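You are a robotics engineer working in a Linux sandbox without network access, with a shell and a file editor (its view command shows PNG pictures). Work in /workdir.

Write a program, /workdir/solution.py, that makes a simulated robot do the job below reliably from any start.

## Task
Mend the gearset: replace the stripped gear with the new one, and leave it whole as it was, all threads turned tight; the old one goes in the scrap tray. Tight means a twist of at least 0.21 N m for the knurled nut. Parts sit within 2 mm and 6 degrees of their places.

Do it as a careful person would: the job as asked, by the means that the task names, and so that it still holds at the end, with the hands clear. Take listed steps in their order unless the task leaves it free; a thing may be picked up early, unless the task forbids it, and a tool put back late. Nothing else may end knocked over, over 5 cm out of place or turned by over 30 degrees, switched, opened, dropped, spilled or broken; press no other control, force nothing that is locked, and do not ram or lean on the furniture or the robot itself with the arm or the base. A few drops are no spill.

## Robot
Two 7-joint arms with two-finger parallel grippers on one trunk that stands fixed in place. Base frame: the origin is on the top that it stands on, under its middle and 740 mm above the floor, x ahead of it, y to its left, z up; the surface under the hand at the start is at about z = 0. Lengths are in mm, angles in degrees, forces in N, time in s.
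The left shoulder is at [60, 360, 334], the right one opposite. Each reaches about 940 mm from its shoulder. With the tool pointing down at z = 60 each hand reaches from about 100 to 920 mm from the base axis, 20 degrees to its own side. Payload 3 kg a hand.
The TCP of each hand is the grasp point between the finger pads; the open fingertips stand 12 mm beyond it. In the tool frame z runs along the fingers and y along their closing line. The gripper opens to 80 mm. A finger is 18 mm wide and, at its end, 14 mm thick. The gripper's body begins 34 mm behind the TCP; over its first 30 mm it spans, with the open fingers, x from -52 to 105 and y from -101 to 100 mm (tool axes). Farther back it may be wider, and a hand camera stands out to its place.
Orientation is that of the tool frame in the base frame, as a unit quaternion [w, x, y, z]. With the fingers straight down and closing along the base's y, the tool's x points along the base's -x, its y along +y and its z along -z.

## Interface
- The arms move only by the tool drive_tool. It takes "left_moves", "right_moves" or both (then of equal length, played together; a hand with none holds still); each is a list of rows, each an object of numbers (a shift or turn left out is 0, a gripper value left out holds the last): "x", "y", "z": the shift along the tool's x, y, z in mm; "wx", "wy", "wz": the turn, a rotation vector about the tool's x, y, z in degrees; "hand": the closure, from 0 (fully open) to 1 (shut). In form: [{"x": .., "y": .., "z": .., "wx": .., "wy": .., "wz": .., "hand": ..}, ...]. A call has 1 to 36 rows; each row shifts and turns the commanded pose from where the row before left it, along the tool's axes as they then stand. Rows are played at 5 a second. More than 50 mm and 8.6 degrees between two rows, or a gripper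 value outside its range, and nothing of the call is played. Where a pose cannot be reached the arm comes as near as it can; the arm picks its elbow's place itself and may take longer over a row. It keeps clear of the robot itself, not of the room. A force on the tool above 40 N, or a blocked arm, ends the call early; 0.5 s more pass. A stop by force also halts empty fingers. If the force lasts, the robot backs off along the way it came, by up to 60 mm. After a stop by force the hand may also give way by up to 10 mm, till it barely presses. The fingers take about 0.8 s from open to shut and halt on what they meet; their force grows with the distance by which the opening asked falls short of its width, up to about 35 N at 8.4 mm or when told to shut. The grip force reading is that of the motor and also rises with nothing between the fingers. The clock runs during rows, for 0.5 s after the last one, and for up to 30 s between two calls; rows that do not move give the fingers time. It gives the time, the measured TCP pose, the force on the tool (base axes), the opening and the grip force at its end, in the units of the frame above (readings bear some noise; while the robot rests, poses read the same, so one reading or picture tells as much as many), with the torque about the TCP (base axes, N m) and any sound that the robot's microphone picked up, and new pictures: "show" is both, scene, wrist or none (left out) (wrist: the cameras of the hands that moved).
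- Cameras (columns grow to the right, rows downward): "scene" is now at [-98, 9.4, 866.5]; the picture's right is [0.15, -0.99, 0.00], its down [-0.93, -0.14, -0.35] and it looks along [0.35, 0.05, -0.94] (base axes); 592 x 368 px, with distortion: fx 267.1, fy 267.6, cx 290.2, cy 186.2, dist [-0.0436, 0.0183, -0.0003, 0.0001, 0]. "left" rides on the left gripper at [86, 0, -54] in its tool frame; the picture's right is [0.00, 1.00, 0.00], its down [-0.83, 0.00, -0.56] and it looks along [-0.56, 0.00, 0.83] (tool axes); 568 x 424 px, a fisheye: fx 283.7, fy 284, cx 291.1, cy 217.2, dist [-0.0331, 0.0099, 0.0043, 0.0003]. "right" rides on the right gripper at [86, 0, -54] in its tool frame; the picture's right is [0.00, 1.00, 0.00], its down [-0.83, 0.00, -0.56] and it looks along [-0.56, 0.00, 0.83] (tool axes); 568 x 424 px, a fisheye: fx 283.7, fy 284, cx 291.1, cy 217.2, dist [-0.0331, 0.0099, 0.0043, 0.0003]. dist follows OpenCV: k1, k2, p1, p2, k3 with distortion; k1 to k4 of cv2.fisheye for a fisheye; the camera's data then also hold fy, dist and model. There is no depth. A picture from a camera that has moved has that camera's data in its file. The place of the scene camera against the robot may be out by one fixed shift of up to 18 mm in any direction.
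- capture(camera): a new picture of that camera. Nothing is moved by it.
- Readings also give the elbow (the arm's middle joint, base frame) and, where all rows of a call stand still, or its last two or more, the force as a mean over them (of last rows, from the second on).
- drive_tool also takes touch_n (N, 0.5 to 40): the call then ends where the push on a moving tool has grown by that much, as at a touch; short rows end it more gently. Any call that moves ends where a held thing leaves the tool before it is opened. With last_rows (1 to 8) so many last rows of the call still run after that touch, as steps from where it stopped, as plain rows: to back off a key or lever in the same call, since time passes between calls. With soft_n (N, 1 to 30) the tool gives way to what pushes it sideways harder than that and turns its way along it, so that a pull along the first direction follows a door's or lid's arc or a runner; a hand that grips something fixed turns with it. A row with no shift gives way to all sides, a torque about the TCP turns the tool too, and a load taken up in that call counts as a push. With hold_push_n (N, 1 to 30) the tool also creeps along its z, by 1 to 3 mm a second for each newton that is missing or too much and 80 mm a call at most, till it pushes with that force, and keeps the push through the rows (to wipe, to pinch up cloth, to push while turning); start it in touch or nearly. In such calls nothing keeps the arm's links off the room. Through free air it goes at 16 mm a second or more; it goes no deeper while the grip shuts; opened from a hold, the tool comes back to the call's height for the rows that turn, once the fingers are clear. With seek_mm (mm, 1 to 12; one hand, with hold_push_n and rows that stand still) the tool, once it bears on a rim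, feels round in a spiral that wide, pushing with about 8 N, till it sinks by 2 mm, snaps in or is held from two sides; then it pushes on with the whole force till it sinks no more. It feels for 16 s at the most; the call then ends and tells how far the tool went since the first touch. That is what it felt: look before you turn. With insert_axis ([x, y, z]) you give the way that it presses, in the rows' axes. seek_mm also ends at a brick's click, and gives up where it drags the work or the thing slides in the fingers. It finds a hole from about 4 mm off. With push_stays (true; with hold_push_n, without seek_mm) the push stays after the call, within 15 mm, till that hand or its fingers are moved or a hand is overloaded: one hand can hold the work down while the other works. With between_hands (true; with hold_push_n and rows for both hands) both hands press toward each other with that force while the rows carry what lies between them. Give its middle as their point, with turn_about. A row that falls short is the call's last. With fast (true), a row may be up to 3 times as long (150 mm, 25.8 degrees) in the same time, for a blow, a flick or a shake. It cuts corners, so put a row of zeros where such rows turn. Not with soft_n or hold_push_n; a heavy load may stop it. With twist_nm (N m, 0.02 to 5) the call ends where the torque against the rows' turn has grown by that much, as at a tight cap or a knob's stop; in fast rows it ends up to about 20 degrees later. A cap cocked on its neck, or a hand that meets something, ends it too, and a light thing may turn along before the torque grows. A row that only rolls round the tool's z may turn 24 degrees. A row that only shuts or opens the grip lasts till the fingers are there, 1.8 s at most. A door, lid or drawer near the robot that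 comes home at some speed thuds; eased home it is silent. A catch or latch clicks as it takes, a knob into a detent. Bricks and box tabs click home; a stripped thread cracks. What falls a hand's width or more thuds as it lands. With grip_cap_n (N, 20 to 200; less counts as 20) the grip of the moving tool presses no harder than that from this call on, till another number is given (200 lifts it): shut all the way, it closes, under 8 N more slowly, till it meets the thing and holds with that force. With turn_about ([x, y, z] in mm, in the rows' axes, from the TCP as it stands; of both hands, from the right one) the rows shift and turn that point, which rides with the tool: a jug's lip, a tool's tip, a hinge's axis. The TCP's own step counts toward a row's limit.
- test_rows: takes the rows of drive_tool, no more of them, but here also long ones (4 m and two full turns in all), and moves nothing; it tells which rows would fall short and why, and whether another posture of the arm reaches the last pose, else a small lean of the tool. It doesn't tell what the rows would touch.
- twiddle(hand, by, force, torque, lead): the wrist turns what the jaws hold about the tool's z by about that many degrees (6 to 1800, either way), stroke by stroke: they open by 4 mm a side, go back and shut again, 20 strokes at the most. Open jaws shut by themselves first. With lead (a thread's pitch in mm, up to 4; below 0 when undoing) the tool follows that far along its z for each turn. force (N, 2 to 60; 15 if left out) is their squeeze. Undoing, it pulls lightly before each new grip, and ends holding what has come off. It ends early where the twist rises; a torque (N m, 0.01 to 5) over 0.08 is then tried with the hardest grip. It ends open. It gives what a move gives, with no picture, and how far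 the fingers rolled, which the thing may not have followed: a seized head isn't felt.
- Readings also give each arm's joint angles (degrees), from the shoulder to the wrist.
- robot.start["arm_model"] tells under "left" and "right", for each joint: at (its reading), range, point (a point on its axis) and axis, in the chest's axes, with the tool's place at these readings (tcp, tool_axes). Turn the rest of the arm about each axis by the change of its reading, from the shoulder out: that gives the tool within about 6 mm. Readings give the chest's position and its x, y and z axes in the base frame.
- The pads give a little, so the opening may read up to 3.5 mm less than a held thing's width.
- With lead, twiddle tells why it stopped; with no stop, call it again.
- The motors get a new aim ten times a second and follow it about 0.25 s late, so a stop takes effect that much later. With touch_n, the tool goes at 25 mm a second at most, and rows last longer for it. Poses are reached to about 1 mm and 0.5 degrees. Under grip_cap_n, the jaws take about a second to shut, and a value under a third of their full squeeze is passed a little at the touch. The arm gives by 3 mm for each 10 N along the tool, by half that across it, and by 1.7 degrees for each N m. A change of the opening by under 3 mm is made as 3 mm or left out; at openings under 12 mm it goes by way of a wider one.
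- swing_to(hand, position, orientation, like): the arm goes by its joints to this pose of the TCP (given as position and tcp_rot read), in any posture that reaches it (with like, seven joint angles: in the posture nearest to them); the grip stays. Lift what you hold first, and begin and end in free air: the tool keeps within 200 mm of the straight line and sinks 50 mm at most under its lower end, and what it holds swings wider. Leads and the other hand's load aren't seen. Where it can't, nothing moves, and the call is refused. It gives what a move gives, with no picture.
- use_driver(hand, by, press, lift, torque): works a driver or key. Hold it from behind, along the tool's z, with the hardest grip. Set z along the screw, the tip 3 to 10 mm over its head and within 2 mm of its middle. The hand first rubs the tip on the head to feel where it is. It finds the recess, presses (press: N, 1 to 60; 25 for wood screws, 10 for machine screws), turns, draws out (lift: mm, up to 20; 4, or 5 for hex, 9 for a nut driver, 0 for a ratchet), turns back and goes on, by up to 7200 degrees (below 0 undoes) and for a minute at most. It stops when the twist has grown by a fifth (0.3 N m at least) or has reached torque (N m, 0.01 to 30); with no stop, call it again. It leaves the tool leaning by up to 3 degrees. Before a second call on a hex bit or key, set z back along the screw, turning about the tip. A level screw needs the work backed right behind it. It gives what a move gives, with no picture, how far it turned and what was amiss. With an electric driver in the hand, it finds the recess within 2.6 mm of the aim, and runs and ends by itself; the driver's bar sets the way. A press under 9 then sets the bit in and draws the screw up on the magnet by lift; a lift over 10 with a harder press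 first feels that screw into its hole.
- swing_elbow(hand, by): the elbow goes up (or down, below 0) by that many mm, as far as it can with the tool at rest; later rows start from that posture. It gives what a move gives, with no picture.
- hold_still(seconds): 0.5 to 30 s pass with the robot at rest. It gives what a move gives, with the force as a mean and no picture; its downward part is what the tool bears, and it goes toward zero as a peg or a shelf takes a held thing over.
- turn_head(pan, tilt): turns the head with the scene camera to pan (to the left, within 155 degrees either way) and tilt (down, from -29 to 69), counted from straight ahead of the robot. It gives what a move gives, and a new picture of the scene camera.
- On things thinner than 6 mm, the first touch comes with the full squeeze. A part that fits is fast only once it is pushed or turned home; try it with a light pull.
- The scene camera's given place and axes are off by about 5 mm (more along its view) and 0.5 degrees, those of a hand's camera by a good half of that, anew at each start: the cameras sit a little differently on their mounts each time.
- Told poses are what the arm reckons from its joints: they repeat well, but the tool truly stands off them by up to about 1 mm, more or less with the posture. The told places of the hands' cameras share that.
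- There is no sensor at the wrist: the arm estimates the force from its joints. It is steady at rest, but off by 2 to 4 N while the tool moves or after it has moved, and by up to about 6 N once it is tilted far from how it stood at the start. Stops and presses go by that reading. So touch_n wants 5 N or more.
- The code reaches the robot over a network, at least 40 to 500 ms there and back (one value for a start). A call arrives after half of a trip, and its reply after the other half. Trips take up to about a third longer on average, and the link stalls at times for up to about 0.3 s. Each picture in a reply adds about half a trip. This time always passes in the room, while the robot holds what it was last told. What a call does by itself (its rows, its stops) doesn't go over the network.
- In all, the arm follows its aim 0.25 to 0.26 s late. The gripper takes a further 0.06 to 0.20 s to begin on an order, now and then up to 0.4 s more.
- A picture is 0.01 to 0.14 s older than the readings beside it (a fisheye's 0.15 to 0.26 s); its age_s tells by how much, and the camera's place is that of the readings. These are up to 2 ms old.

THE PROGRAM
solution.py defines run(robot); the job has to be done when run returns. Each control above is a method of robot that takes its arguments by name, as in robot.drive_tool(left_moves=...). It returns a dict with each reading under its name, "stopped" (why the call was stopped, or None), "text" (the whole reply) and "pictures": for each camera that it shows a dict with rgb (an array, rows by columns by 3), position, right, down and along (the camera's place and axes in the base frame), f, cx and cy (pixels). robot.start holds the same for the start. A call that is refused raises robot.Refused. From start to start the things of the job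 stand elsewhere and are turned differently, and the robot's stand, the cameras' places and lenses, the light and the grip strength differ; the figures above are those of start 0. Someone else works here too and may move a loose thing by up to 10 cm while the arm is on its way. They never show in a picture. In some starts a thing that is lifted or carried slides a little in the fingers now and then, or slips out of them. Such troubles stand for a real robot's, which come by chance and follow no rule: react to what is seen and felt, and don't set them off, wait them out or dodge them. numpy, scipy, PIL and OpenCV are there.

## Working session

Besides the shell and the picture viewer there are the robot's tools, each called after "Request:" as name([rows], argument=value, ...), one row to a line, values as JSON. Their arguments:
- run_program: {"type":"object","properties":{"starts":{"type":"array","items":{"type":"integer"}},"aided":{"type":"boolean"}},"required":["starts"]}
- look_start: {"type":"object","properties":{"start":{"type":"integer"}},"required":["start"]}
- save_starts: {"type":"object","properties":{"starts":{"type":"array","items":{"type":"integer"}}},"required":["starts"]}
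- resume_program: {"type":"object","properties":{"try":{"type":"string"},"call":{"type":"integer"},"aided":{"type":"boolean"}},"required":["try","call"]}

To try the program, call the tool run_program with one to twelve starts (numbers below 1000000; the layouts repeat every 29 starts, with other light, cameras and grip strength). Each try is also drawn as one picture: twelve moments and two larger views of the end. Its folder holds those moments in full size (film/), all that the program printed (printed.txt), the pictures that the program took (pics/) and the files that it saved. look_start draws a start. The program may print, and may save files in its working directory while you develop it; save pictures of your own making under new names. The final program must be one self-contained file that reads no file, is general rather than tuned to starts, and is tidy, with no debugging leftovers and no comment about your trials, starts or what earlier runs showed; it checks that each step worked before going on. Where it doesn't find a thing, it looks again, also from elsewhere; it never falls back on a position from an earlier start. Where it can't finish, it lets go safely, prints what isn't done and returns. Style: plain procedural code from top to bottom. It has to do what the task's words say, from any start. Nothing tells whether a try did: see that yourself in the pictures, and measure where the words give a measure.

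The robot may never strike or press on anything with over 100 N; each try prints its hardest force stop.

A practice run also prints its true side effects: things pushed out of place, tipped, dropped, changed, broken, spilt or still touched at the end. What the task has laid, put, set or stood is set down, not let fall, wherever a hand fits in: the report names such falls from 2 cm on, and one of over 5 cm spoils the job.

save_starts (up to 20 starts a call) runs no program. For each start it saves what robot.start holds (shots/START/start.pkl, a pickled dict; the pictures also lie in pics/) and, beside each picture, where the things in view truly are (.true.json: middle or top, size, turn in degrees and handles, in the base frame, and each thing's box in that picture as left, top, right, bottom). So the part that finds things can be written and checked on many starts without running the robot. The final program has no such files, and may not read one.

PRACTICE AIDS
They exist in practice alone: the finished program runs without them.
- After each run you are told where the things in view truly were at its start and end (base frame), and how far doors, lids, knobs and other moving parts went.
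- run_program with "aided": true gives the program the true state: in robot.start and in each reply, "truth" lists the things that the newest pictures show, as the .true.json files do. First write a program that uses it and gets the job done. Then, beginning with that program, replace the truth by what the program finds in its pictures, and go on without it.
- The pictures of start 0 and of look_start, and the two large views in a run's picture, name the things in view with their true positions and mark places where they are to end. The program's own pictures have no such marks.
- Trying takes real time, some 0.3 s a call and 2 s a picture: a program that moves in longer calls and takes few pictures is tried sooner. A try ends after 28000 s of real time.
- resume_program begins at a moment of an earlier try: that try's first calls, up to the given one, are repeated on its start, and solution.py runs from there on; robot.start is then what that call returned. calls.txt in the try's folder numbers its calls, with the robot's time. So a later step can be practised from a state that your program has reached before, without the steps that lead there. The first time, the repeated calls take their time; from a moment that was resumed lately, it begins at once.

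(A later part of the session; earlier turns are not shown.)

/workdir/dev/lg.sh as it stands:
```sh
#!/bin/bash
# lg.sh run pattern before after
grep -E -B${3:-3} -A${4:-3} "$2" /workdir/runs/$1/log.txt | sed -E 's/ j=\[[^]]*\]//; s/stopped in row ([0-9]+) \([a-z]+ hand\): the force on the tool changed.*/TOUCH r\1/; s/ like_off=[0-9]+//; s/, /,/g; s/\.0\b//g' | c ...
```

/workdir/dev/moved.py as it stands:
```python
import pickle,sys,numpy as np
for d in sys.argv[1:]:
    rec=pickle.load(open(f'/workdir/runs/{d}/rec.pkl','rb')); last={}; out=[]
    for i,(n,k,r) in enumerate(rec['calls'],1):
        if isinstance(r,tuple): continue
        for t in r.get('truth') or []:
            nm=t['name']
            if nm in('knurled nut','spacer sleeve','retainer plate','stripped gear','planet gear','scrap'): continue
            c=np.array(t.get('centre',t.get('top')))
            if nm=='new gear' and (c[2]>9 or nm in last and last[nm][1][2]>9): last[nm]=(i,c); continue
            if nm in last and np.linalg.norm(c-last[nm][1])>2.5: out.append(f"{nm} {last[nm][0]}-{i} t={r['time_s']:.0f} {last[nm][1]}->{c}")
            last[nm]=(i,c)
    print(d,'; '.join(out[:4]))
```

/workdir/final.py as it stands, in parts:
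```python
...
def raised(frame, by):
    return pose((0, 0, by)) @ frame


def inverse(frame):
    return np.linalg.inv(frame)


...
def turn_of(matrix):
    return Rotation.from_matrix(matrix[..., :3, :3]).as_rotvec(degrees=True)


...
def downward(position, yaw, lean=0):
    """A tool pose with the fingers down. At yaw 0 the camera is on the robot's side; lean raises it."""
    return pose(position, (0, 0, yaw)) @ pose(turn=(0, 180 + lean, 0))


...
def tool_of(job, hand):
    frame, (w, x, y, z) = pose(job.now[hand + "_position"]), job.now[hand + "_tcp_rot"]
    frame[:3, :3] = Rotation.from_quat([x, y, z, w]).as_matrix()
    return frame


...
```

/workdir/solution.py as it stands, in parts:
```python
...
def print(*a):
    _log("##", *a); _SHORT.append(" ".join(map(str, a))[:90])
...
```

Request:
run_program(starts=[1,6,10,12,13,14,15,16,17,18,20,21], aided=true)

```text
start 1: the program ran to its end; ended at 699 s after 317 calls; force stops 0; side effects: none; picture: runs/017_start1/film.png
truly, at the start (base frame, mm): new gear middle [145.0, -212.0, 7.0], turned -22.0 degrees; planet gear middle [213.0, -71.0, 72.0], turned -90.0 degrees; planet gear middle [213.0, -9.0, 72.0], turned -90.0 degrees; retainer plate middle [186.0, -40.0, 87.0], turned -90.0 degrees; knurled nut middle [195.0, -40.0, 117.0], turned -90.0 degrees; stripped gear middle [159.0, -40.0, 72.0], turned -90.0 degrees; scrap top [118.0, 152.0, 4.0], turned -66.0 degrees; lid middle [640.0, 320.0, 153.0], turned -90.0 degrees; gear leaflet middle [476.0, 33.0, 133.0], turned -91.0 degrees; lubricant can middle [640.0, 320.0, 81.0], turned -90.0 degrees; yellow parts bin middle [570.0, -510.0, 63.0], turned -87.0 degrees
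truly, at the end (base frame, mm): new gear middle [158.0, -40.0, 72.0], turned 75.0 degrees; planet gear middle [213.0, -71.0, 72.0], turned -90.0 degrees; planet gear middle [213.0, -9.0, 72.0], turned -90.0 degrees; retainer plate middle [186.0, -40.0, 87.0], turned -90.0 degrees; spacer sleeve middle [195.0, -40.0, 103.0], turned -92.0 degrees; knurled nut middle [195.0, -40.0, 117.0], turned 146.0 degrees; stripped gear middle [121.0, 152.0, 11.0], turned -90.0 degrees; scrap top [118.0, 150.0, 4.0], turned -66.0 degrees; lid middle [640.0, 320.0, 153.0], turned -90.0 degrees; yellow parts bin middle [570.0, -510.0, 63.0], turned -87.0 degrees; lubricant can middle [640.0, 320.0, 81.0], turned -90.0 degrees
tw 1000.0  | tw 450.0 e to the torque asked for | tw 1.0 e to the torque asked for | The gearset is mended. cpu 53

start 6: the program ran to its end; ended at 780 s after 329 calls; force stops 1, the hardest at 40 N; side effects: none; picture: runs/017_start6/film.png
truly, at the start (base frame, mm): new gear middle [194.0, -254.0, 7.0], turned -106.0 degrees; planet gear middle [263.0, -71.0, 72.0], turned -90.0 degrees; planet gear middle [263.0, -8.0, 72.0], turned -90.0 degrees; retainer plate middle [236.0, -40.0, 87.0], turned -90.0 degrees; spacer sleeve middle [245.0, -40.0, 103.0], turned -90.0 degrees; knurled nut middle [245.0, -40.0, 117.0], turned -90.0 degrees; stripped gear middle [209.0, -40.0, 72.0], turned -90.0 degrees; scrap top [263.0, 152.0, 4.0], turned -96.0 degrees; lid middle [690.0, 320.0, 153.0], turned -90.0 degrees; lubricant can middle [690.0, 320.0, 81.0], turned -90.0 degrees; yellow parts bin middle [620.0, -510.0, 63.0], turned -87.0 degrees; enamel mug middle [235.0, -410.0, 40.0], turned -177.0 degrees; gear leaflet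 middle [450.0, -19.0, 133.0], turned -94.0 degrees
truly, at the end (base frame, mm): new gear middle [209.0, -40.0, 72.0], turned -15.0 degrees; planet gear middle [263.0, -71.0, 72.0], turned -90.0 degrees; planet gear middle [263.0, -8.0, 72.0], turned -90.0 degrees; retainer plate middle [236.0, -40.0, 87.0], turned -90.0 degrees; spacer sleeve middle [245.0, -40.0, 103.0], turned -121.0 degrees; knurled nut middle [245.0, -40.0, 117.0], turned 108.0 degrees; stripped gear middle [271.0, 151.0, 11.0], turned 60.0 degrees; scrap top [263.0, 152.0, 4.0], turned -96.0 degrees; lid middle [690.0, 320.0, 153.0], turned -90.0 degrees; lubricant can middle [690.0, 320.0, 81.0], turned -90.0 degrees; yellow parts bin middle [620.0, -510.0, 63.0], turned -87.0 degrees
tw 1010.0  | tw 482.0 e to the torque asked for | tw 58.0 e to the torque asked for | tw 63.0 e is now the measured one | tw 296.0 e to the torque asked for | tw 22.0 e to the torque asked for | The gearset is mended. cpu 57

start 10: the program ran to its end; ended at 684 s after 326 calls; force stops 0; side effects: none; picture: runs/017_start10/film.png
truly, at the start (base frame, mm): new gear middle [399.0, -200.0, 7.0], turned 101.0 degrees; planet gear middle [263.0, -71.0, 72.0], turned -90.0 degrees; planet gear middle [263.0, -9.0, 72.0], turned -90.0 degrees; retainer plate middle [236.0, -40.0, 87.0], turned -90.0 degrees; spacer sleeve middle [245.0, -40.0, 103.0], turned -90.0 degrees; knurled nut middle [245.0, -40.0, 117.0], turned -90.0 degrees; stripped gear middle [209.0, -40.0, 72.0], turned -90.0 degrees; scrap top [130.0, 166.0, 4.0], turned -80.0 degrees; lid middle [690.0, 320.0, 153.0], turned -90.0 degrees; lubricant can middle [690.0, 320.0, 81.0], turned -90.0 degrees; yellow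 parts bin middle [620.0, -510.0, 63.0], turned -87.0 degrees; gear leaflet middle [439.0, 71.0, 133.0], turned -82.0 degrees; enamel mug middle [235.0, -410.0, 40.0], turned -177.0 degrees
truly, at the end (base frame, mm): new gear middle [209.0, -40.0, 72.0], turned 61.0 degrees; planet gear middle [263.0, -71.0, 72.0], turned -90.0 degrees; planet gear middle [263.0, -9.0, 72.0], turned -90.0 degrees; retainer plate middle [236.0, -40.0, 87.0], turned -90.0 degrees; spacer sleeve middle [245.0, -40.0, 103.0], turned -60.0 degrees; knurled nut middle [245.0, -40.0, 117.0], turned -64.0 degrees; stripped gear middle [130.0, 168.0, 11.0], turned -90.0 degrees; scrap top [130.0, 166.0, 4.0], turned -80.0 degrees; lid middle [690.0, 320.0, 153.0], turned -90.0 degrees; lubricant can middle [690.0, 320.0, 81.0], turned -90.0 degrees; yellow parts bin middle [620.0, -510.0, 63.0], turned -87.0 degrees
tw 1010.0  | tw 428.0 e to the torque asked for | tw 1.0 e to the torque asked for | The gearset is mended. cpu 55

start 12: the program ran to its end; ended at 375 s after 230 calls; force stops 0; side effects: none; picture: runs/017_start12/film.png
truly, at the start (base frame, mm): new gear middle [45.0, -207.0, 7.0], turned 152.0 degrees; planet gear middle [263.0, -171.0, 72.0], turned -90.0 degrees; planet gear middle [263.0, -108.0, 72.0], turned -90.0 degrees; retainer plate middle [236.0, -140.0, 87.0], turned -90.0 degrees; spacer sleeve middle [245.0, -140.0, 103.0], turned -90.0 degrees; knurled nut middle [245.0, -140.0, 117.0], turned -90.0 degrees; stripped gear middle [209.0, -140.0, 72.0], turned -90.0 degrees; scrap top [160.0, 38.0, 4.0], turned -78.0 degrees; gear leaflet middle [512.0, -172.0, 133.0], turned -96.0 degrees; enamel mug middle [235.0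, -510.0, 40.0], turned -177.0 degrees; yellow parts bin middle [620.0, -610.0, 63.0], turned -87.0 degrees; lid middle [690.0, 220.0, 153.0], turned -90.0 degrees
truly, at the end (base frame, mm): new gear middle [45.0, -207.0, 7.0], turned 152.0 degrees; planet gear middle [263.0, -171.0, 72.0], turned -90.0 degrees; planet gear middle [263.0, -108.0, 72.0], turned -90.0 degrees; retainer plate middle [332.0, 105.0, 8.0], turned -60.0 degrees; spacer sleeve middle [340.0, -11.0, 8.0], turned 13.0 degrees; knurled nut middle [280.0, 30.0, 7.0], turned -74.0 degrees; stripped gear middle [163.0, 38.0, 11.0], turned -45.0 degrees; scrap top [160.0, 38.0, 4.0], turned -78.0 degrees; lid middle [690.0, 220.0, 153.0], turned -90.0 degrees; gear leaflet middle [512.0, -172.0, 133.0], turned -96.0 degrees
Not done: no hand gets at the new gear cpu 41

start 13: the program ran to its end; ended at 817 s after 772 calls; force stops 0; side effects: none; picture: runs/017_start13/film.png
truly, at the start (base frame, mm): new gear middle [39.0, -87.0, 7.0], turned -10.0 degrees; planet gear middle [213.0, -21.0, 72.0], turned -90.0 degrees; planet gear middle [213.0, 42.0, 72.0], turned -90.0 degrees; retainer plate middle [186.0, 10.0, 87.0], turned -90.0 degrees; knurled nut middle [195.0, 10.0, 117.0], turned -90.0 degrees; stripped gear middle [159.0, 10.0, 72.0], turned -90.0 degrees; scrap top [189.0, 228.0, 4.0], turned -106.0 degrees; lid middle [640.0, 370.0, 153.0], turned -90.0 degrees; gear leaflet middle [377.0, -13.0, 133.0], turned -90.0 degrees; lubricant can middle [640.0, 370.0, 81.0], turned -90.0 degrees
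truly, at the end (base frame, mm): new gear middle [277.0, 81.0, 25.0], turned -92.0 degrees; planet gear middle [213.0, -21.0, 72.0], turned -90.0 degrees; planet gear middle [213.0, 41.0, 72.0], turned -90.0 degrees; retainer plate middle [412.0, -315.0, 8.0], turned -60.0 degrees; spacer sleeve middle [600.0, -151.0, 8.0], turned -116.0 degrees; knurled nut middle [601.0, -90.0, 7.0], turned -31.0 degrees; stripped gear middle [192.0, 227.0, 11.0], turned -135.0 degrees; scrap top [189.0, 228.0, 4.0], turned -106.0 degrees; lid middle [640.0, 370.0, 153.0], turned -90.0 degrees; lubricant can middle [640.0, 370.0, 81.0], turned -90.0 degrees; yellow parts bin middle [572.0, -458.0, 63.0], turned -87.0 degrees
oes not get to the free place | Setback: the hand does not get to the free place | Setback: the hand does not get to the free place | Setback: the hand does not get to the free place | Setback: the hand does not get to the free place | Setback: the hand does not get to the free place | Setback: the hand does not get to the free place | Setback: the hand does not get to the free place | Setback: the hand does not get to the free place | Setback: the hand does not get to the free place | Setback: the hand does not get to the free place | Setback: the hand does not get to the free place | Setback: the hand does not get to the free place | Not done: the new gear could not be brought to its place cpu 144

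start 14: the program ran to its end; ended at 668 s after 312 calls; force stops 0; side effects: none; picture: runs/017_start14/film.png
truly, at the start (base frame, mm): new gear middle [120.0, -52.0, 7.0], turned 43.0 degrees; planet gear middle [263.0, -21.0, 72.0], turned -90.0 degrees; planet gear middle [263.0, 41.0, 72.0], turned -90.0 degrees; retainer plate middle [236.0, 10.0, 87.0], turned -90.0 degrees; spacer sleeve middle [245.0, 10.0, 103.0], turned -90.0 degrees; knurled nut middle [245.0, 10.0, 117.0], turned -90.0 degrees; stripped gear middle [209.0, 10.0, 72.0], turned -90.0 degrees; scrap top [118.0, 135.0, 4.0], turned -117.0 degrees; lid middle [690.0, 370.0, 153.0], turned -90.0 degrees; gear leaflet middle [521.0, -108.0, 133.0], turned -101.0 degrees; lubricant can middle [690.0, 370.0, 81.0], turned -90.0 degrees; yellow parts bin middle [620.0, -460.0, 63.0], turned -87.0 degrees
truly, at the end (base frame, mm): new gear middle [209.0, 10.0, 72.0], turned 59.0 degrees; planet gear middle [263.0, -21.0, 72.0], turned -90.0 degrees; planet gear middle [263.0, 41.0, 72.0], turned -90.0 degrees; retainer plate middle [236.0, 10.0, 87.0], turned -90.0 degrees; spacer sleeve middle [245.0, 10.0, 103.0], turned -149.0 degrees; knurled nut middle [245.0, 10.0, 117.0], turned -108.0 degrees; stripped gear middle [115.0, 134.0, 11.0], turned -90.0 degrees; scrap top [118.0, 135.0, 4.0], turned -117.0 degrees; lid middle [690.0, 370.0, 153.0], turned -90.0 degrees; lubricant can middle [690.0, 370.0, 81.0], turned -90.0 degrees; yellow parts bin middle [620.0, -460.0, 63.0], turned -87.0 degrees
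tw 1010.0  | tw 439.0 e to the torque asked for | tw 0.0 e to the torque asked for | The gearset is mended. cpu 56

start 15: the program ran to its end; ended at 820 s after 344 calls; force stops 0; side effects: none; picture: runs/017_start15/film.png
truly, at the start (base frame, mm): new gear middle [252.0, -193.0, 7.0], turned -94.0 degrees; planet gear middle [263.0, 29.0, 72.0], turned -90.0 degrees; planet gear middle [263.0, 91.0, 72.0], turned -90.0 degrees; retainer plate middle [236.0, 60.0, 87.0], turned -90.0 degrees; knurled nut middle [245.0, 60.0, 117.0], turned -90.0 degrees; stripped gear middle [209.0, 60.0, 72.0], turned -90.0 degrees; scrap top [211.0, 239.0, 4.0], turned -98.0 degrees; lid middle [690.0, 420.0, 153.0], turned -90.0 degrees; gear leaflet middle [427.0, -30.0, 133.0], turned -90.0 degrees; lubricant can middle [690.0, 420.0, 81.0], turned -90.0 degrees; yellow parts bin middle [620.0, -410.0, 63.0], turned -87.0 degrees
truly, at the end (base frame, mm): new gear middle [209.0, 60.0, 72.0], turned -59.0 degrees; planet gear middle [263.0, 29.0, 72.0], turned -90.0 degrees; planet gear middle [263.0, 91.0, 72.0], turned -90.0 degrees; retainer plate middle [236.0, 60.0, 87.0], turned -90.0 degrees; spacer sleeve middle [245.0, 60.0, 103.0], turned 179.0 degrees; knurled nut middle [245.0, 60.0, 117.0], turned 176.0 degrees; stripped gear middle [209.0, 240.0, 11.0], turned -75.0 degrees; scrap top [211.0, 239.0, 4.0], turned -98.0 degrees; lid middle [690.0, 420.0, 153.0], turned -90.0 degrees; lubricant can middle [690.0, 420.0, 81.0], turned -90.0 degrees; yellow parts bin middle [620.0, -410.0, 63.0], turned -87.0 degrees
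Setback: the fingers did not close on the sleeve | tw 1010.0  | tw 514.0 e to the torque asked for | tw 0.0 e to the torque asked for | The gearset is mended. cpu 64

start 16: the program ran to its end; ended at 792 s after 330 calls; force stops 0; side effects: none; picture: runs/017_start16/film.png
truly, at the start (base frame, mm): new gear middle [80.0, -72.0, 7.0], turned -66.0 degrees; planet gear middle [263.0, -71.0, 72.0], turned -90.0 degrees; planet gear middle [263.0, -9.0, 72.0], turned -90.0 degrees; retainer plate middle [236.0, -40.0, 87.0], turned -90.0 degrees; knurled nut middle [245.0, -40.0, 117.0], turned -90.0 degrees; stripped gear middle [209.0, -40.0, 72.0], turned -90.0 degrees; scrap top [168.0, 144.0, 4.0], turned -87.0 degrees; lid middle [690.0, 320.0, 153.0], turned -90.0 degrees; lubricant can middle [690.0, 320.0, 81.0], turned -90.0 degrees; gear leaflet middle [479.0, -31.0, 133.0], turned -90.0 degrees; yellow parts bin middle [620.0, -510.0, 63.0], turned -87.0 degrees
truly, at the end (base frame, mm): new gear middle [209.0, -40.0, 72.0], turned -15.0 degrees; planet gear middle [263.0, -71.0, 72.0], turned -90.0 degrees; planet gear middle [263.0, -9.0, 72.0], turned -90.0 degrees; retainer plate middle [236.0, -40.0, 87.0], turned -90.0 degrees; spacer sleeve middle [245.0, -40.0, 103.0], turned -61.0 degrees; knurled nut middle [245.0, -40.0, 117.0], turned -62.0 degrees; stripped gear middle [170.0, 144.0, 11.0], turned -60.0 degrees; scrap top [168.0, 144.0, 4.0], turned -87.0 degrees; lid middle [690.0, 320.0, 153.0], turned -90.0 degrees; lubricant can middle [690.0, 320.0, 81.0], turned -90.0 degrees; yellow parts bin middle [620.0, -510.0, 63.0], turned -87.0 degrees
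tw 1010.0  | tw 429.0 e to the torque asked for | tw 22.0 e to the torque asked for | The gearset is mended. cpu 57

start 17: the program ran to its end; ended at 742 s after 358 calls; force stops 0; side effects: none; picture: runs/017_start17/film.png
truly, at the start (base frame, mm): new gear middle [95.0, -120.0, 7.0], turned 27.0 degrees; planet gear middle [213.0, -21.0, 72.0], turned -90.0 degrees; planet gear middle [213.0, 41.0, 72.0], turned -90.0 degrees; retainer plate middle [186.0, 10.0, 87.0], turned -90.0 degrees; knurled nut middle [195.0, 10.0, 117.0], turned -90.0 degrees; stripped gear middle [159.0, 10.0, 72.0], turned -90.0 degrees; scrap top [90.0, 196.0, 4.0], turned -58.0 degrees; lid middle [640.0, 370.0, 153.0], turned -90.0 degrees; lubricant can middle [640.0, 370.0, 81.0], turned -90.0 degrees; yellow parts bin middle [572.0, -458.0, 63.0], turned -87.0 degrees
truly, at the end (base frame, mm): new gear middle [159.0, 10.0, 72.0], turned 0.0 degrees; planet gear middle [213.0, -21.0, 72.0], turned -90.0 degrees; planet gear middle [213.0, 41.0, 72.0], turned -90.0 degrees; retainer plate middle [186.0, 10.0, 87.0], turned -91.0 degrees; spacer sleeve middle [195.0, 10.0, 103.0], turned -2.0 degrees; knurled nut middle [195.0, 10.0, 117.0], turned 38.0 degrees; stripped gear middle [91.0, 199.0, 11.0], turned 150.0 degrees; scrap top [90.0, 196.0, 4.0], turned -58.0 degrees; lid middle [640.0, 370.0, 153.0], turned -90.0 degrees; lubricant can middle [640.0, 370.0, 81.0], turned -90.0 degrees; yellow parts bin middle [572.0, -458.0, 63.0], turned -87.0 degrees
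Setback: the retainer is not where it was | tw 960.0  | tw 491.0 e to the torque asked for | tw 1.0 e to the torque asked for | The gearset is mended. cpu 67

start 18: the program ran to its end; ended at 770 s after 323 calls; force stops 0; side effects: none; picture: runs/017_start18/film.png
truly, at the start (base frame, mm): new gear middle [257.0, -165.0, 7.0], turned -42.0 degrees; planet gear middle [263.0, -21.0, 72.0], turned -90.0 degrees; planet gear middle [263.0, 41.0, 72.0], turned -90.0 degrees; retainer plate middle [236.0, 10.0, 87.0], turned -90.0 degrees; knurled nut middle [245.0, 10.0, 117.0], turned -90.0 degrees; stripped gear middle [209.0, 10.0, 72.0], turned -90.0 degrees; scrap top [118.0, 161.0, 4.0], turned -71.0 degrees; lid middle [690.0, 370.0, 153.0], turned -90.0 degrees; lubricant can middle [690.0, 370.0, 81.0], turned -90.0 degrees; gear leaflet middle [519.0, -79.0, 133.0], turned -101.0 degrees; yellow parts bin middle [620.0, -460.0, 63.0], turned -87.0 degrees
truly, at the end (base frame, mm): new gear middle [209.0, 10.0, 72.0], turned 15.0 degrees; planet gear middle [263.0, -21.0, 72.0], turned -90.0 degrees; planet gear middle [263.0, 41.0, 72.0], turned -90.0 degrees; retainer plate middle [235.0, 10.0, 87.0], turned -90.0 degrees; spacer sleeve middle [245.0, 10.0, 103.0], turned -32.0 degrees; knurled nut middle [245.0, 10.0, 117.0], turned 98.0 degrees; stripped gear middle [116.0, 161.0, 11.0], turned -75.0 degrees; scrap top [118.0, 161.0, 4.0], turned -71.0 degrees; lid middle [690.0, 370.0, 153.0], turned -90.0 degrees; lubricant can middle [690.0, 370.0, 81.0], turned -90.0 degrees; yellow parts bin middle [620.0, -460.0, 63.0], turned -87.0 degrees
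tw 1010.0  | tw 440.0 e to the torque asked for | tw 0.0 e to the torque asked for | The gearset is mended. cpu 57

start 20: the program ran to its end; ended at 821 s after 359 calls; force stops 0; side effects: none; picture: runs/017_start20/film.png
truly, at the start (base frame, mm): new gear middle [294.0, -178.0, 7.0], turned -54.0 degrees; planet gear middle [263.0, -21.0, 72.0], turned -90.0 degrees; planet gear middle [263.0, 41.0, 72.0], turned -90.0 degrees; retainer plate middle [236.0, 10.0, 87.0], turned -90.0 degrees; spacer sleeve middle [245.0, 10.0, 103.0], turned -90.0 degrees; knurled nut middle [245.0, 10.0, 117.0], turned -90.0 degrees; stripped gear middle [209.0, 10.0, 72.0], turned -90.0 degrees; scrap top [114.0, 176.0, 4.0], turned -73.0 degrees; gear leaflet middle [523.0, -82.0, 133.0], turned -99.0 degrees; lid middle [690.0, 370.0, 153.0], turned -90.0 degrees; yellow parts bin middle [620.0, -460.0, 63.0], turned -87.0 degrees; lubricant can middle [690.0, 370.0, 81.0], turned -90.0 degrees
truly, at the end (base frame, mm): new gear middle [209.0, 10.0, 72.0], turned -1.0 degrees; planet gear middle [263.0, -21.0, 72.0], turned -90.0 degrees; planet gear middle [263.0, 41.0, 72.0], turned -90.0 degrees; retainer plate middle [236.0, 10.0, 87.0], turned -90.0 degrees; spacer sleeve middle [245.0, 10.0, 103.0], turned -120.0 degrees; knurled nut middle [245.0, 10.0, 117.0], turned -107.0 degrees; stripped gear middle [111.0, 174.0, 11.0], turned -46.0 degrees; scrap top [114.0, 177.0, 4.0], turned -73.0 degrees; lid middle [690.0, 370.0, 153.0], turned -90.0 degrees; lubricant can middle [690.0, 370.0, 81.0], turned -90.0 degrees; yellow parts bin middle [620.0, -460.0, 63.0], turned -87.0 degrees
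tw 950.0  | tw 491.0 e to the torque asked for | tw 0.0 e to the torque asked for | The gearset is mended. cpu 63

start 21: the program ran to its end; ended at 832 s after 420 calls; force stops 0; side effects: none; picture: runs/017_start21/film.png
truly, at the start (base frame, mm): new gear middle [217.0, -360.0, 7.0], turned 59.0 degrees; planet gear middle [213.0, -171.0, 72.0], turned -90.0 degrees; planet gear middle [213.0, -109.0, 72.0], turned -90.0 degrees; retainer plate middle [186.0, -140.0, 87.0], turned -90.0 degrees; spacer sleeve middle [195.0, -140.0, 103.0], turned -90.0 degrees; knurled nut middle [195.0, -140.0, 117.0], turned -90.0 degrees; stripped gear middle [159.0, -140.0, 72.0], turned -90.0 degrees; scrap top [144.0, 40.0, 4.0], turned -76.0 degrees; gear leaflet middle [405.0, -103.0, 133.0], turned -99.0 degrees; lid middle [640.0, 220.0, 153.0], turned -90.0 degrees; lubricant can middle [640.0, 220.0, 81.0], turned -90.0 degrees; enamel mug middle [185.0, -510.0, 40.0], turned -177.0 degrees; yellow parts bin middle [570.0, -610.0, 63.0], turned -87.0 degrees
truly, at the end (base frame, mm): new gear middle [158.0, -140.0, 72.0], turned 104.0 degrees; planet gear middle [213.0, -171.0, 72.0], turned -90.0 degrees; planet gear middle [213.0, -109.0, 72.0], turned -90.0 degrees; retainer plate middle [186.0, -140.0, 87.0], turned -90.0 degrees; spacer sleeve middle [195.0, -140.0, 103.0], turned -125.0 degrees; knurled nut middle [195.0, -140.0, 117.0], turned -124.0 degrees; stripped gear middle [147.0, 41.0, 11.0], turned -105.0 degrees; scrap top [144.0, 40.0, 4.0], turned -76.0 degrees; lid middle [640.0, 220.0, 153.0], turned -90.0 degrees; lubricant can middle [640.0, 220.0, 81.0], turned -90.0 degrees; gear leaflet middle [399.0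, -102.0, 133.0], turned -99.0 degrees
Setback: something is in the way under the new gear | Setback: the retainer is not where it was | tw 1040.0  | tw 414.0 e to the torque asked for | tw 0.0 e to the torque asked for | The gearset is mended. cpu 83
```

```bash
cd /workdir && python dev/moved.py $(ls runs | grep -E "^017") | grep -E " [a-z]" | cut -c1-260; echo == 12; python dev/t2.py 017_start12 | sed 's/  */ /g' | grep REF | head; grep -E "> rank|test_rows" runs/017_start12/log.txt | tail -3 | cut -c1-200; echo == 13; dev/lg.sh 017_start13 "## Setback" 14 0 150 | head -22; echo == 21;  dev/lg.sh 017_start21 "## Setback" 5 0 190
```

```text
017_start10 new gear 211-212 t=371 [ 399. -200.    7.]->[ 397. -197.    7.]
017_start13 gear leaflet 149-150 t=282 [375. -14. 133.]->[370. -15. 133.]
017_start20 new gear 219-220 t=422 [ 294. -178.    7.]->[ 290. -179.    7.]
017_start21 gear leaflet 263-264 t=432 [ 405. -103.  133.]->[ 399. -102.  133.]
== 12
REF start12 220 l [ 40 -208 76] [ 59 31 32 126 77 18 48] | 230 174 91 | 98 7 89 | 314 65.0
REF start12 215 l [ 40 -208 76] [ 29 49 55 134 7 0 98] | 246 174 91 | 100 8 89 | 286 13.0
   > rank left 1728->610 cost 25 at [159.0, 38.0, 18.0] j=[35.0, -9.0, 43.0, 167.0, 18.0, 21.0, -75.0]
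   > rank left 336->16 cost 31 at [40.0, -208.0, 14.0] j=[58.0, 33.0, 33.0, 121.0, -32.0, 34.0, -14.0]
   > rank right 336->0 
== 13
268 swing_to REFUSED it found no way there; nothing moved
269 swing l t=465 p=[469.9,378.3,478] w=80.1 F=[1,-1,0] in=[-5,-0,8]/0  
270 swing_to REFUSED it found no way there; nothing moved
271 swing r t=467 p=[252.2,43,278.3] w=50.4 F=[1,-1,-2] in=[-5,-0,8]/0  
272 swing_to REFUSED it found no way there; nothing moved
273 swing_to REFUSED it found no way there; nothing moved
274 swing l t=470 p=[492.3,372.2,377.2] w=80.1 F=[-0,-1,4] in=[-5,-0,9]/0  
275 swing_to REFUSED it found no way there; nothing moved
276 swing_to REFUSED it found no way there; nothing moved
277 swing_to REFUSED it found no way there; nothing moved
278 swing_to REFUSED it found no way there; nothing moved
279 swing_to REFUSED it found no way there; nothing moved
280 swing r t=474 p=[252,-37.1,278] w=50.4 F=[1,1,0] in=[-5,0,7]/0  
281 swing_to REFUSED it found no way there; nothing moved
## Setback: the hand does not get to the free place
--
309 swing_to REFUSED it found no way there; nothing moved
310 swing_to REFUSED it found no way there; nothing moved
311 swing_to REFUSED it found no way there; nothing moved
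312 swing_to REFUSED it found no way there; nothing moved
313 swing_to REFUSED it found no way there; nothing moved
314 swing_to REFUSED it found no way there; nothing moved
== 21
259 swing l t=423 p=[329.7,-159.9,386] w=50.4 F=[-0,-0,-2] in=[5,-1,11]/0  
260 swing l t=427 p=[579.2,50,376.1] w=50.4 F=[-1,1,-2] in=[4,-0,11]/0  
261 swing l t=428 p=[580.1,-29.7,75.6] w=50.4 F=[-1,0,-2] in=[5,-0,12]/0  
263 drive l t=431 p=[584.3,-33.1,39.4] w=50.4 F=[-1,-0,-1] in=[5,-0,11]/1 {'touch_n': 10} 
264 drive l t=432 p=[580.4,-30.3,65.8] w=50.4 F=[-1,-1,-2] in=[4,0,11]/0  
## Setback: something is in the way under the new gear
--
303 swing l t=507 p=[420.8,151,377.2] w=45.6 F=[-1,-0,-3]  
304 swing l t=509 p=[421.1,230.8,76.5] w=45.6 F=[-0,-0,-1]  
306 drive l t=510 p=[421.1,230.8,76.5] w=45.6 F=[0,-1,-0] {'show': 'wrist'} 
   > best_fit retainer m=0.02 [438.9,233.9,-0.3] yaw 40.2 tilt 0 true ([503,194,8],-3,0)
   > best_fit retainer m=0.02 [439,233.7,-0.3] yaw 40.5 tilt 0 true ([503,194,8],-3,0)
## Setback: the retainer is not where it was
```

```bash
cd /workdir && echo == 12; sed -n '/> rank right 336->0/,$p' runs/017_start12/log.txt | grep -v REFUSED | cut -c1-140 | head -14; python dev/t2.py 017_start13 | sed 's/  */ /g' | grep REF | head -8;  sed -n '/^22[0-9] /,/^24[0-9] /p' runs/017_start13/log.txt | cut -c1-150 | head -24; echo; sed -n '/^14[5-9] /,/^152 /p' runs/017_start13/log.txt | cut -c1-130 | head -9; grep -B1 -A1 "> rank left 14400" runs/017_start21/log.txt | grep rank | cut -c1-130
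```

```text
== 12
   > rank right 336->0 
195 drive l t=342 p=[162.5, 37.1, 117.9] w=68.9 F=[-0.0, 1.0, -1.0] j=[26, -10, 52, 166, 23, 21, -78]  
196 swing r t=344 p=[495.4, -365.7, 339.4] w=80.1 F=[-1.0, -1.0, 0.0] j=[97, -20, -97, 111, 0, 100, 0] like_off=0  
197 swing l t=346 p=[170.0, -77.8, 123.7] w=68.9 F=[0.0, 1.0, -0.0] j=[27, 10, 45, 146, -15, 27, -40] like_off=1  
199 swing l t=347 p=[120.2, -208.2, 73.4] w=68.9 F=[1.0, 1.0, -1.0] j=[51, 33, 31, 120, -30, 34, -23] like_off=1  
201 swing l t=348 p=[119.7, -207.3, 123.3] w=68.9 F=[0.0, -0.0, 1.0] j=[47, 27, 36, 122, -25, 38, -26] like_off=1  
203 swing l t=350 p=[119.6, -208.2, 74.0] w=68.9 F=[-0.0, 0.0, 0.0] j=[51, 33, 31, 120, -30, 34, 7] like_off=1  
205 swing l t=351 p=[120.0, -207.7, 123.8] w=68.9 F=[-0.0, -1.0, 0.0] j=[47, 27, 36, 121, -25, 38, 3] like_off=1  
207 swing l t=353 p=[120.7, -127.0, 124.0] w=68.9 F=[0.0, -0.0, -0.0] j=[39, 16, 41, 138, -20, 30, -30] like_off=0  
210 swing l t=355 p=[170.2, -77.4, 123.4] w=68.9 F=[-1.0, -0.0, -1.0] j=[30, 9, 43, 146, -14, 26, 18] like_off=1  
212 swing l t=356 p=[170.2, -77.9, 73.8] w=68.9 F=[2.0, 1.0, -1.0] j=[37, 18, 33, 144, -28, 21, 29] like_off=1  
214 swing l t=359 p=[119.8, -207.7, 126.0] w=68.9 F=[1.0, 2.0, -1.0] j=[15, 43, 61, 133, 8, 12, 95] like_off=2  
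216 swing l t=360 p=[119.1, -207.9, 76.7] w=68.9 F=[1.0, 1.0, -1.0] j=[20, 49, 55, 131, 7, 8, 91] like_off=3  
218 swing l t=361 p=[39.1, -207.9, 125.6] w=68.9 F=[2.0, 1.0, -1.0] j=[24, 41, 61, 136, 12, 4, 98] like_off=3  
REF start13 660 r [219 -89 130] [119 -8 -44 162 -58 55 -27] | 372 339 324 | 95 10 102 | 199 106.0
REF start13 661 r [219 -89 190] [118 -23 -41 161 -57 70 -32] | 372 327 324 | 95 10 102 | 203 105.0
REF start13 671 r [ 260 -370 377] [-64 -61 29 152 30 116 10] | 479 709 693 | 98 5 389 | 250 185.0
REF start13 613 r [360 390 127] [ 79 53 -13 77 -21 30 -120] | 193 193 178 | 102 5 412 | 330 134.0
REF start13 345 r [340 290 187] [ 76 54 -6 57 -17 90 -45] | 184 154 151 | 106 5 348 | 329 138.0
REF start13 347 r [340 290 77] [ 76 63 -6 57 -17 81 -42] | 190 203 151 | 106 5 348 | 329 138.0
REF start13 536 r [400 350 187] [ 77 49 -11 72 -25 52 -95] | 216 221 223 | 114 5 394 | 330 129.0
REF start13 249 r [160 -70 187] [ 72 -10 3 152 -8 68 -10] | 320 313 326 | 116 9 58 | 272 149.0
220 drive r t=412 p=[191.5, 227.5, 117.4] w=68.9 F=[-1.0, 1.0, 1.0] j=[74, 26, 3, 116, -2, 37, -56] {'show': 'wrist'} 
   > best_fit stripped gear m=0.43 [191.5, 227.5, 3.9] yaw -44.9 tilt 0.0 true ([192.0, 227.0, 11.0], -135.0, 0)
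   > rank left 336->15 cost 135 at [36.0, -88.0, 16.0] j=[83.0, 28.0, 3.0, 122.0, 21.0, 67.0, 18.0]
   > rank right 336->14 cost 126 at [36.0, -88.0, 16.0] j=[119.0, -3.0, -27.0, 170.0, -138.0, 20.0, -19.0]
221 drive r t=414 p=[191.5, 227.5, 117.5] w=68.9 F=[-1.0, 1.0, 1.0] j=[74, 26, 3, 116, -2, 37, -56]  
222 swing l t=417 p=[494.9, 367.9, 350.7] w=80.1 F=[-3.0, -0.0, 3.0] j=[92, -21, -92, 112, 0, 99, 0] like_off=1  
223 swing r t=420 p=[322.3, 97.5, 317.9] w=68.9 F=[1.0, 0.0, 0.0] j=[59, -2, 0, 123, 0, 58, -75] like_off=1  
224 swing r t=422 p=[459.3, -360.4, 507.7] w=68.9 F=[-0.0, 1.0, 0.0] j=[0, -20, 0, 111, 0, 100, 0] like_off=0  
225 swing r t=427 p=[115.6, -88.3, 186.8] w=68.9 F=[1.0, 1.0, -1.0] j=[53, -28, 14, 169, -141, -10, -36] like_off=4  
226 swing r t=428 p=[36.0, -88.6, 75.8] w=68.9 F=[2.0, -1.0, -0.0] j=[72, -2, 21, 169, -139, 18, -15] like_off=2  
228 drive r t=429 p=[36.2, -88.5, 75.8] w=68.9 F=[1.0, -0.0, -0.0] j=[72, -2, 21, 169, -140, 18, -15] {'show': 'wrist'} 
   > best_fit new gear m=0.76 [39.2, -87.0, 0.2] yaw 5.0 tilt 0.0 true ([39.0, -87.0, 7.0], -10.0, 0)
   > best_fit new gear m=0.76 [39.2, -87.0, 0.1] yaw 4.9 tilt 0.0 true ([39.0, -87.0, 7.0], -10.0, 0)
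229 drive r t=431 p=[39.4, -87.2, 75.7] w=68.9 F=[-1.0, -0.0, -1.0] j=[71, -2, 21, 168, -148, 17, -12]  
230 drive r t=433 p=[38.5, -87.6, 41.4] w=68.9 F=[-0.0, 1.0, 0.0] j=[71, 7, 21, 167, -150, 26, -10] {'touch_n': 15} 
231 drive r t=434 p=[39.2, -87.0, 16.3] w=68.9 F=[0.0, -0.0, 0.0] j=[71, 14, 20, 165, -152, 31, -9] {'touch_n': 10} 
232 drive r t=436 p=[39.2, -87.3, 16.3] w=50.4 F=[0.0, 0.0, 0.0] j=[71, 14, 20, 165, -152, 31, -9]  
233 drive r t=438 p=[39.1, -87.0, 76.8] w=50.4 F=[0.0, 0.0, -1.0] j=[70, -2, 22, 168, -147, 17, -12] in=[-5.0, -0.0, 8.0]/0  
   > rank right 14400->217 cost 89 at [140.0, -130.0, 17.0] j=[69.0, 1.0, 0.0, 164.0, 6.0, 45.0, 3.0]
234 swing r t=442 p=[119.2, -87.1, 186.7] w=50.4 F=[0.0, 0.0, -0.0] j=[65, -25, 6, 166, -160, -9, -19] like_off=2 in=[-6.0, 0.0, 8.0]/0  
235 swing_to REFUSED it found no way there; nothing moved
236 swing_to REFUSED it found no way there; nothing moved
237 swing r t=444 p=[169.8, 42.5, 276.6] w=50.4 F=[0.0, 1.0, -1.0] j=[33, -12, 35, 136, -159, -24, -19] like_off=1 in=[-5.0, 0.0, 8.0]/0  
238 swing_to REFUSED it found no way there; nothing moved

145 swing l t=271 p=[471.5, 378.6, 473.5] w=80.1 F=[-1.0, -0.0, 3.0] j=[41, -20, -40, 111, 0, 100, 0] like_off=1 in=[0.0, -0.0, 8.
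146 swing r t=275 p=[325.2, 139.5, 456.0] w=32.5 F=[-1.0, 0.0, -1.0] j=[37, 0, 24, 99, 0, 79, -88] like_off=0 in=[1.0, 0.0, 9.0]/0
147 swing r t=278 p=[600.6, -10.1, 183.3] w=32.5 F=[0.0, 1.0, 0.0] j=[-1, 32, 39, 104, -25, 52, 18] like_off=1 in=[0.0, -1.0, 8.0]
148 swing r t=279 p=[600.2, -90.4, 73.5] w=32.5 F=[1.0, 2.0, -2.0] j=[-5, 37, 31, 113, -31, 37, 17] like_off=1 in=[0.0, -0.0, 8.0]
150 drive r t=282 p=[600.1, -90.2, 27.4] w=32.5 F=[-0.0, 1.0, 1.0] j=[-3, 43, 28, 111, -36, 34, 19] in=[0.0, -1.0, 8.0]/0 {'touch_
151 drive r t=285 p=[600.7, -89.3, 15.0] w=32.5 F=[2.0, -0.0, -0.0] j=[-2, 45, 27, 110, -36, 33, 20] in=[0.0, -1.0, 8.0]/0 {'touch
152 drive r t=286 p=[599.7, -89.8, 14.7] w=50.4 F=[2.0, -0.0, -0.0] j=[-2, 44, 27, 110, -36, 33, 20]  
   > rank left 14400->673 cost 49 at [260.0, 30.0, 13.0] j=[59.0, 9.0, 0.0, 158.0, 0.0, 13.0, 59.0]
   > rank left 14400->533 cost 80 at [260.0, 90.0, 13.0] j=[94.0, 4.0, -36.0, 166.0, 15.0, 10.0, 13.0]
   > rank left 14400->807 cost 90 at [420.0, 230.0, 17.0] j=[20.0, 7.0, 0.0, 159.0, 0.0, 14.0, 50.0]
   > rank left 14400->389 cost 93 at [200.0, -290.0, 16.0] j=[72.0, 46.0, 4.0, 86.0, 11.0, 61.0, -142.0]
   > rank left 14400->671 cost 87 at [500.0, 190.0, 16.0] j=[-6.0, 19.0, 30.0, 147.0, 41.0, 3.0, -80.0]
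```

```bash
cd /workdir && dev/lg.sh 017_start15 "## Setback" 9 0 170; cat final.py > solution.py; cat >> solution.py <<'E'

def run(robot):
    now=robot.start; job=SimpleNamespace(now=now); here=tool_of(job,"left")
    out=[]; texts=set()
    for lean in (0,-10,-18,20,40):
        line=""
        for yaw in range(0,360,15):
            goal=downward((45,-207,15),yaw,lean); mid=downward((130,-190,100),yaw,lean)
            rows=[]
            for a,b in ((here,mid),(mid,raised(goal,60)),(raised(goal,60),goal)):
                t=inverse(a)@b; rows.append(dict(zip(("x","y","z","wx","wy","wz"),map(float,(*t[:3,3],*turn_of(t))))))
            t=robot.test_rows(left_moves=rows)["text"]
            line+=("." if "fall short" not in t else "o" if "nother posture" in t and "o other" not in t else "X")
            if "fall short" in t and len(texts)<4 and yaw%90==0 and lean==0: texts.add(f"{yaw}: "+t[:330].replace("\n"," "))
        print(lean,line)
    for t in texts: print(t)
E
```

```text
272 swing r t=540 p=[244.9,64.2,153.3] w=38.1 F=[1,-1,1]  
274 drive r t=541 p=[244.8,64,153.3] w=38.1 F=[1,-1,1] {'show': 'wrist'} 
   > best_fit sleeve m=0.43 [245.1,63,92.1] yaw -0 tilt 0 true ([245,60,103],180,0)
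275 drive r t=542 p=[244.8,64,153.3] w=38.1 F=[1,-1,1]  
276 drive r t=544 p=[244.7,63.1,130.5] w=38.1 F=[0,-1,0] {'touch_n': 15} 
277 drive r t=546 p=[244.8,63.5,105.6] w=38.1 F=[0,-0,1] {'touch_n': 10} 
278 drive r t=547 p=[244.8,63.3,105.5] w=26.9 F=[0,-1,1]  
279 drive r t=548 p=[244.8,63.3,105.5] w=38.9 F=[0,-0,1]  
280 drive r t=550 p=[244.8,63.6,154] w=38.9 F=[-1,0,0]  
## Setback: the fingers did not close on the sleeve
```

Request:
resume_program(try="017_start12", call=199)

```text
start 12: the program ran to its end; ended at 360 s after 120 calls; force stops 0; side effects: none; picture: runs/018_start12/film.png
truly, at the start (base frame, mm): new gear middle [45.0, -207.0, 7.0], turned 152.0 degrees; planet gear middle [263.0, -171.0, 72.0], turned -90.0 degrees; planet gear middle [263.0, -108.0, 72.0], turned -90.0 degrees; retainer plate middle [236.0, -140.0, 87.0], turned -90.0 degrees; spacer sleeve middle [245.0, -140.0, 103.0], turned -90.0 degrees; knurled nut middle [245.0, -140.0, 117.0], turned -90.0 degrees; stripped gear middle [209.0, -140.0, 72.0], turned -90.0 degrees; scrap top [160.0, 38.0, 4.0], turned -78.0 degrees; gear leaflet middle [512.0, -172.0, 133.0], turned -96.0 degrees; enamel mug middle [235.0, -510.0, 40.0], turned -177.0 degrees; yellow parts bin middle [620.0, -610.0, 63.0], turned -87.0 degrees; lid middle [690.0, 220.0, 153.0], turned -90.0 degrees
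truly, at the end (base frame, mm): new gear middle [45.0, -207.0, 7.0], turned 152.0 degrees; planet gear middle [263.0, -171.0, 72.0], turned -90.0 degrees; planet gear middle [263.0, -108.0, 72.0], turned -90.0 degrees; retainer plate middle [332.0, 105.0, 8.0], turned -60.0 degrees; spacer sleeve middle [340.0, -11.0, 8.0], turned 13.0 degrees; knurled nut middle [280.0, 30.0, 7.0], turned -74.0 degrees; stripped gear middle [163.0, 38.0, 11.0], turned -45.0 degrees; scrap top [160.0, 38.0, 4.0], turned -78.0 degrees; scrap tray middle [160.0, 38.0, 14.0], turned -78.0 degrees; gear leaflet middle [512.0, -172.0, 133.0], turned -96.0 degrees; enamel mug middle [235.0, -510.0, 40.0], turned -177.0 degrees; yellow parts bin middle [620.0, -610.0, 63.0], turned -87.0 degrees
0 XXXXXXXXXXXXXXXXXXXXXXXX
-10 XXXXXXXXXXXXXXXX.....XXX
-18 XXXXXXXXXXXXXXXX.....XXX
20 XXXXXXXXXXXXXXXXXXXXXXXX
40 XXX....XoXXXXXXXXXXXXXXX
0: left hand would fall short: row 1, 2, 3 (row 1: the arm would meet the robot's body; short by 15.0 mm and 61.0 degrees; no clear posture reaches the last pose from here)
180: left hand would fall short: row 1, 2, 3 (row 1: the arm would meet the robot's body; short by 10.0 mm and 17.0 degrees; no clear posture reaches the last pose from here)
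90: left hand would fall short: row 1, 2, 3 (row 1: the arm would meet the robot's body; short by 23.0 mm and 106.0 degrees; no clear posture reaches the last pose from here)
270: left hand would fall short: row 2, 3 (row 2: the arm would meet the robot's body; short by 11.0 mm and 0.0 degrees; no clear posture reaches the last pose from here; it does with the tool turned by [-11.0, -11.0, 0.0] degrees about the base axes)
```

```bash
cd /workdir && dev/lg.sh 017_start15 "## Setback" 26 14 150 | grep -E ">|##" ; grep -h "> register" runs/017_start*/log.txt | awk '{gsub(/[][,]/,""); z=$5; m=substr($NF,3); if (z>1.2||z<-1.2||m<0.3) print $3,$4,$5,$NF}' | tr '\n' ';'
```

```text
   > measure_hold sleeve m=0.49 [-1.7,0.1,16.4] axis [-4.3,-0.1] world [244.9,63.4,138.4] yaw -0 tilt 4.3 true ([245,61,149],180,0)
   > register [245,60.3,-0.1] yaw 0.2 tilt 0.1 m=0.66
   > best_fit sleeve m=0.38 [245.1,63.9,91.9] yaw -0 tilt 0 true ([245,60,103],180,0)
   > rank left 336->611 cost 73 at [245,64,105]
   > rank right 336->662 cost 4 at [245,64,105]
   > best_fit sleeve m=0.43 [245.1,63,92.1] yaw -0 tilt 0 true ([245,60,103],180,0)
## Setback: the fingers did not close on the sleeve
   > rank left 108->269 cost 38 at [274,45,177]
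   > rank right 108->300 cost 0 at [244,37,172]
   > rank left 108->269 cost 39 at [244,66,182]
   > rank right 108->300 cost 2 at [219,65,172]
   > best_fit sleeve m=0.54 [244.9,60.2,94.6] yaw 0.2 tilt 0.2 true ([245,60,103],180,0)
   > best_fit sleeve m=0.42 [157.6,180.7,7.2] yaw 147.2 tilt 53.1 true ([245,60,103],180,0)
   > inspect sleeve at [245,63,60] True [244.9,60.2,94.6] yaw 0.2 tilt 0.2 true ([245,60,103],180,0)
   > rank left 336->10 cost 178 at [120,90,16]
```

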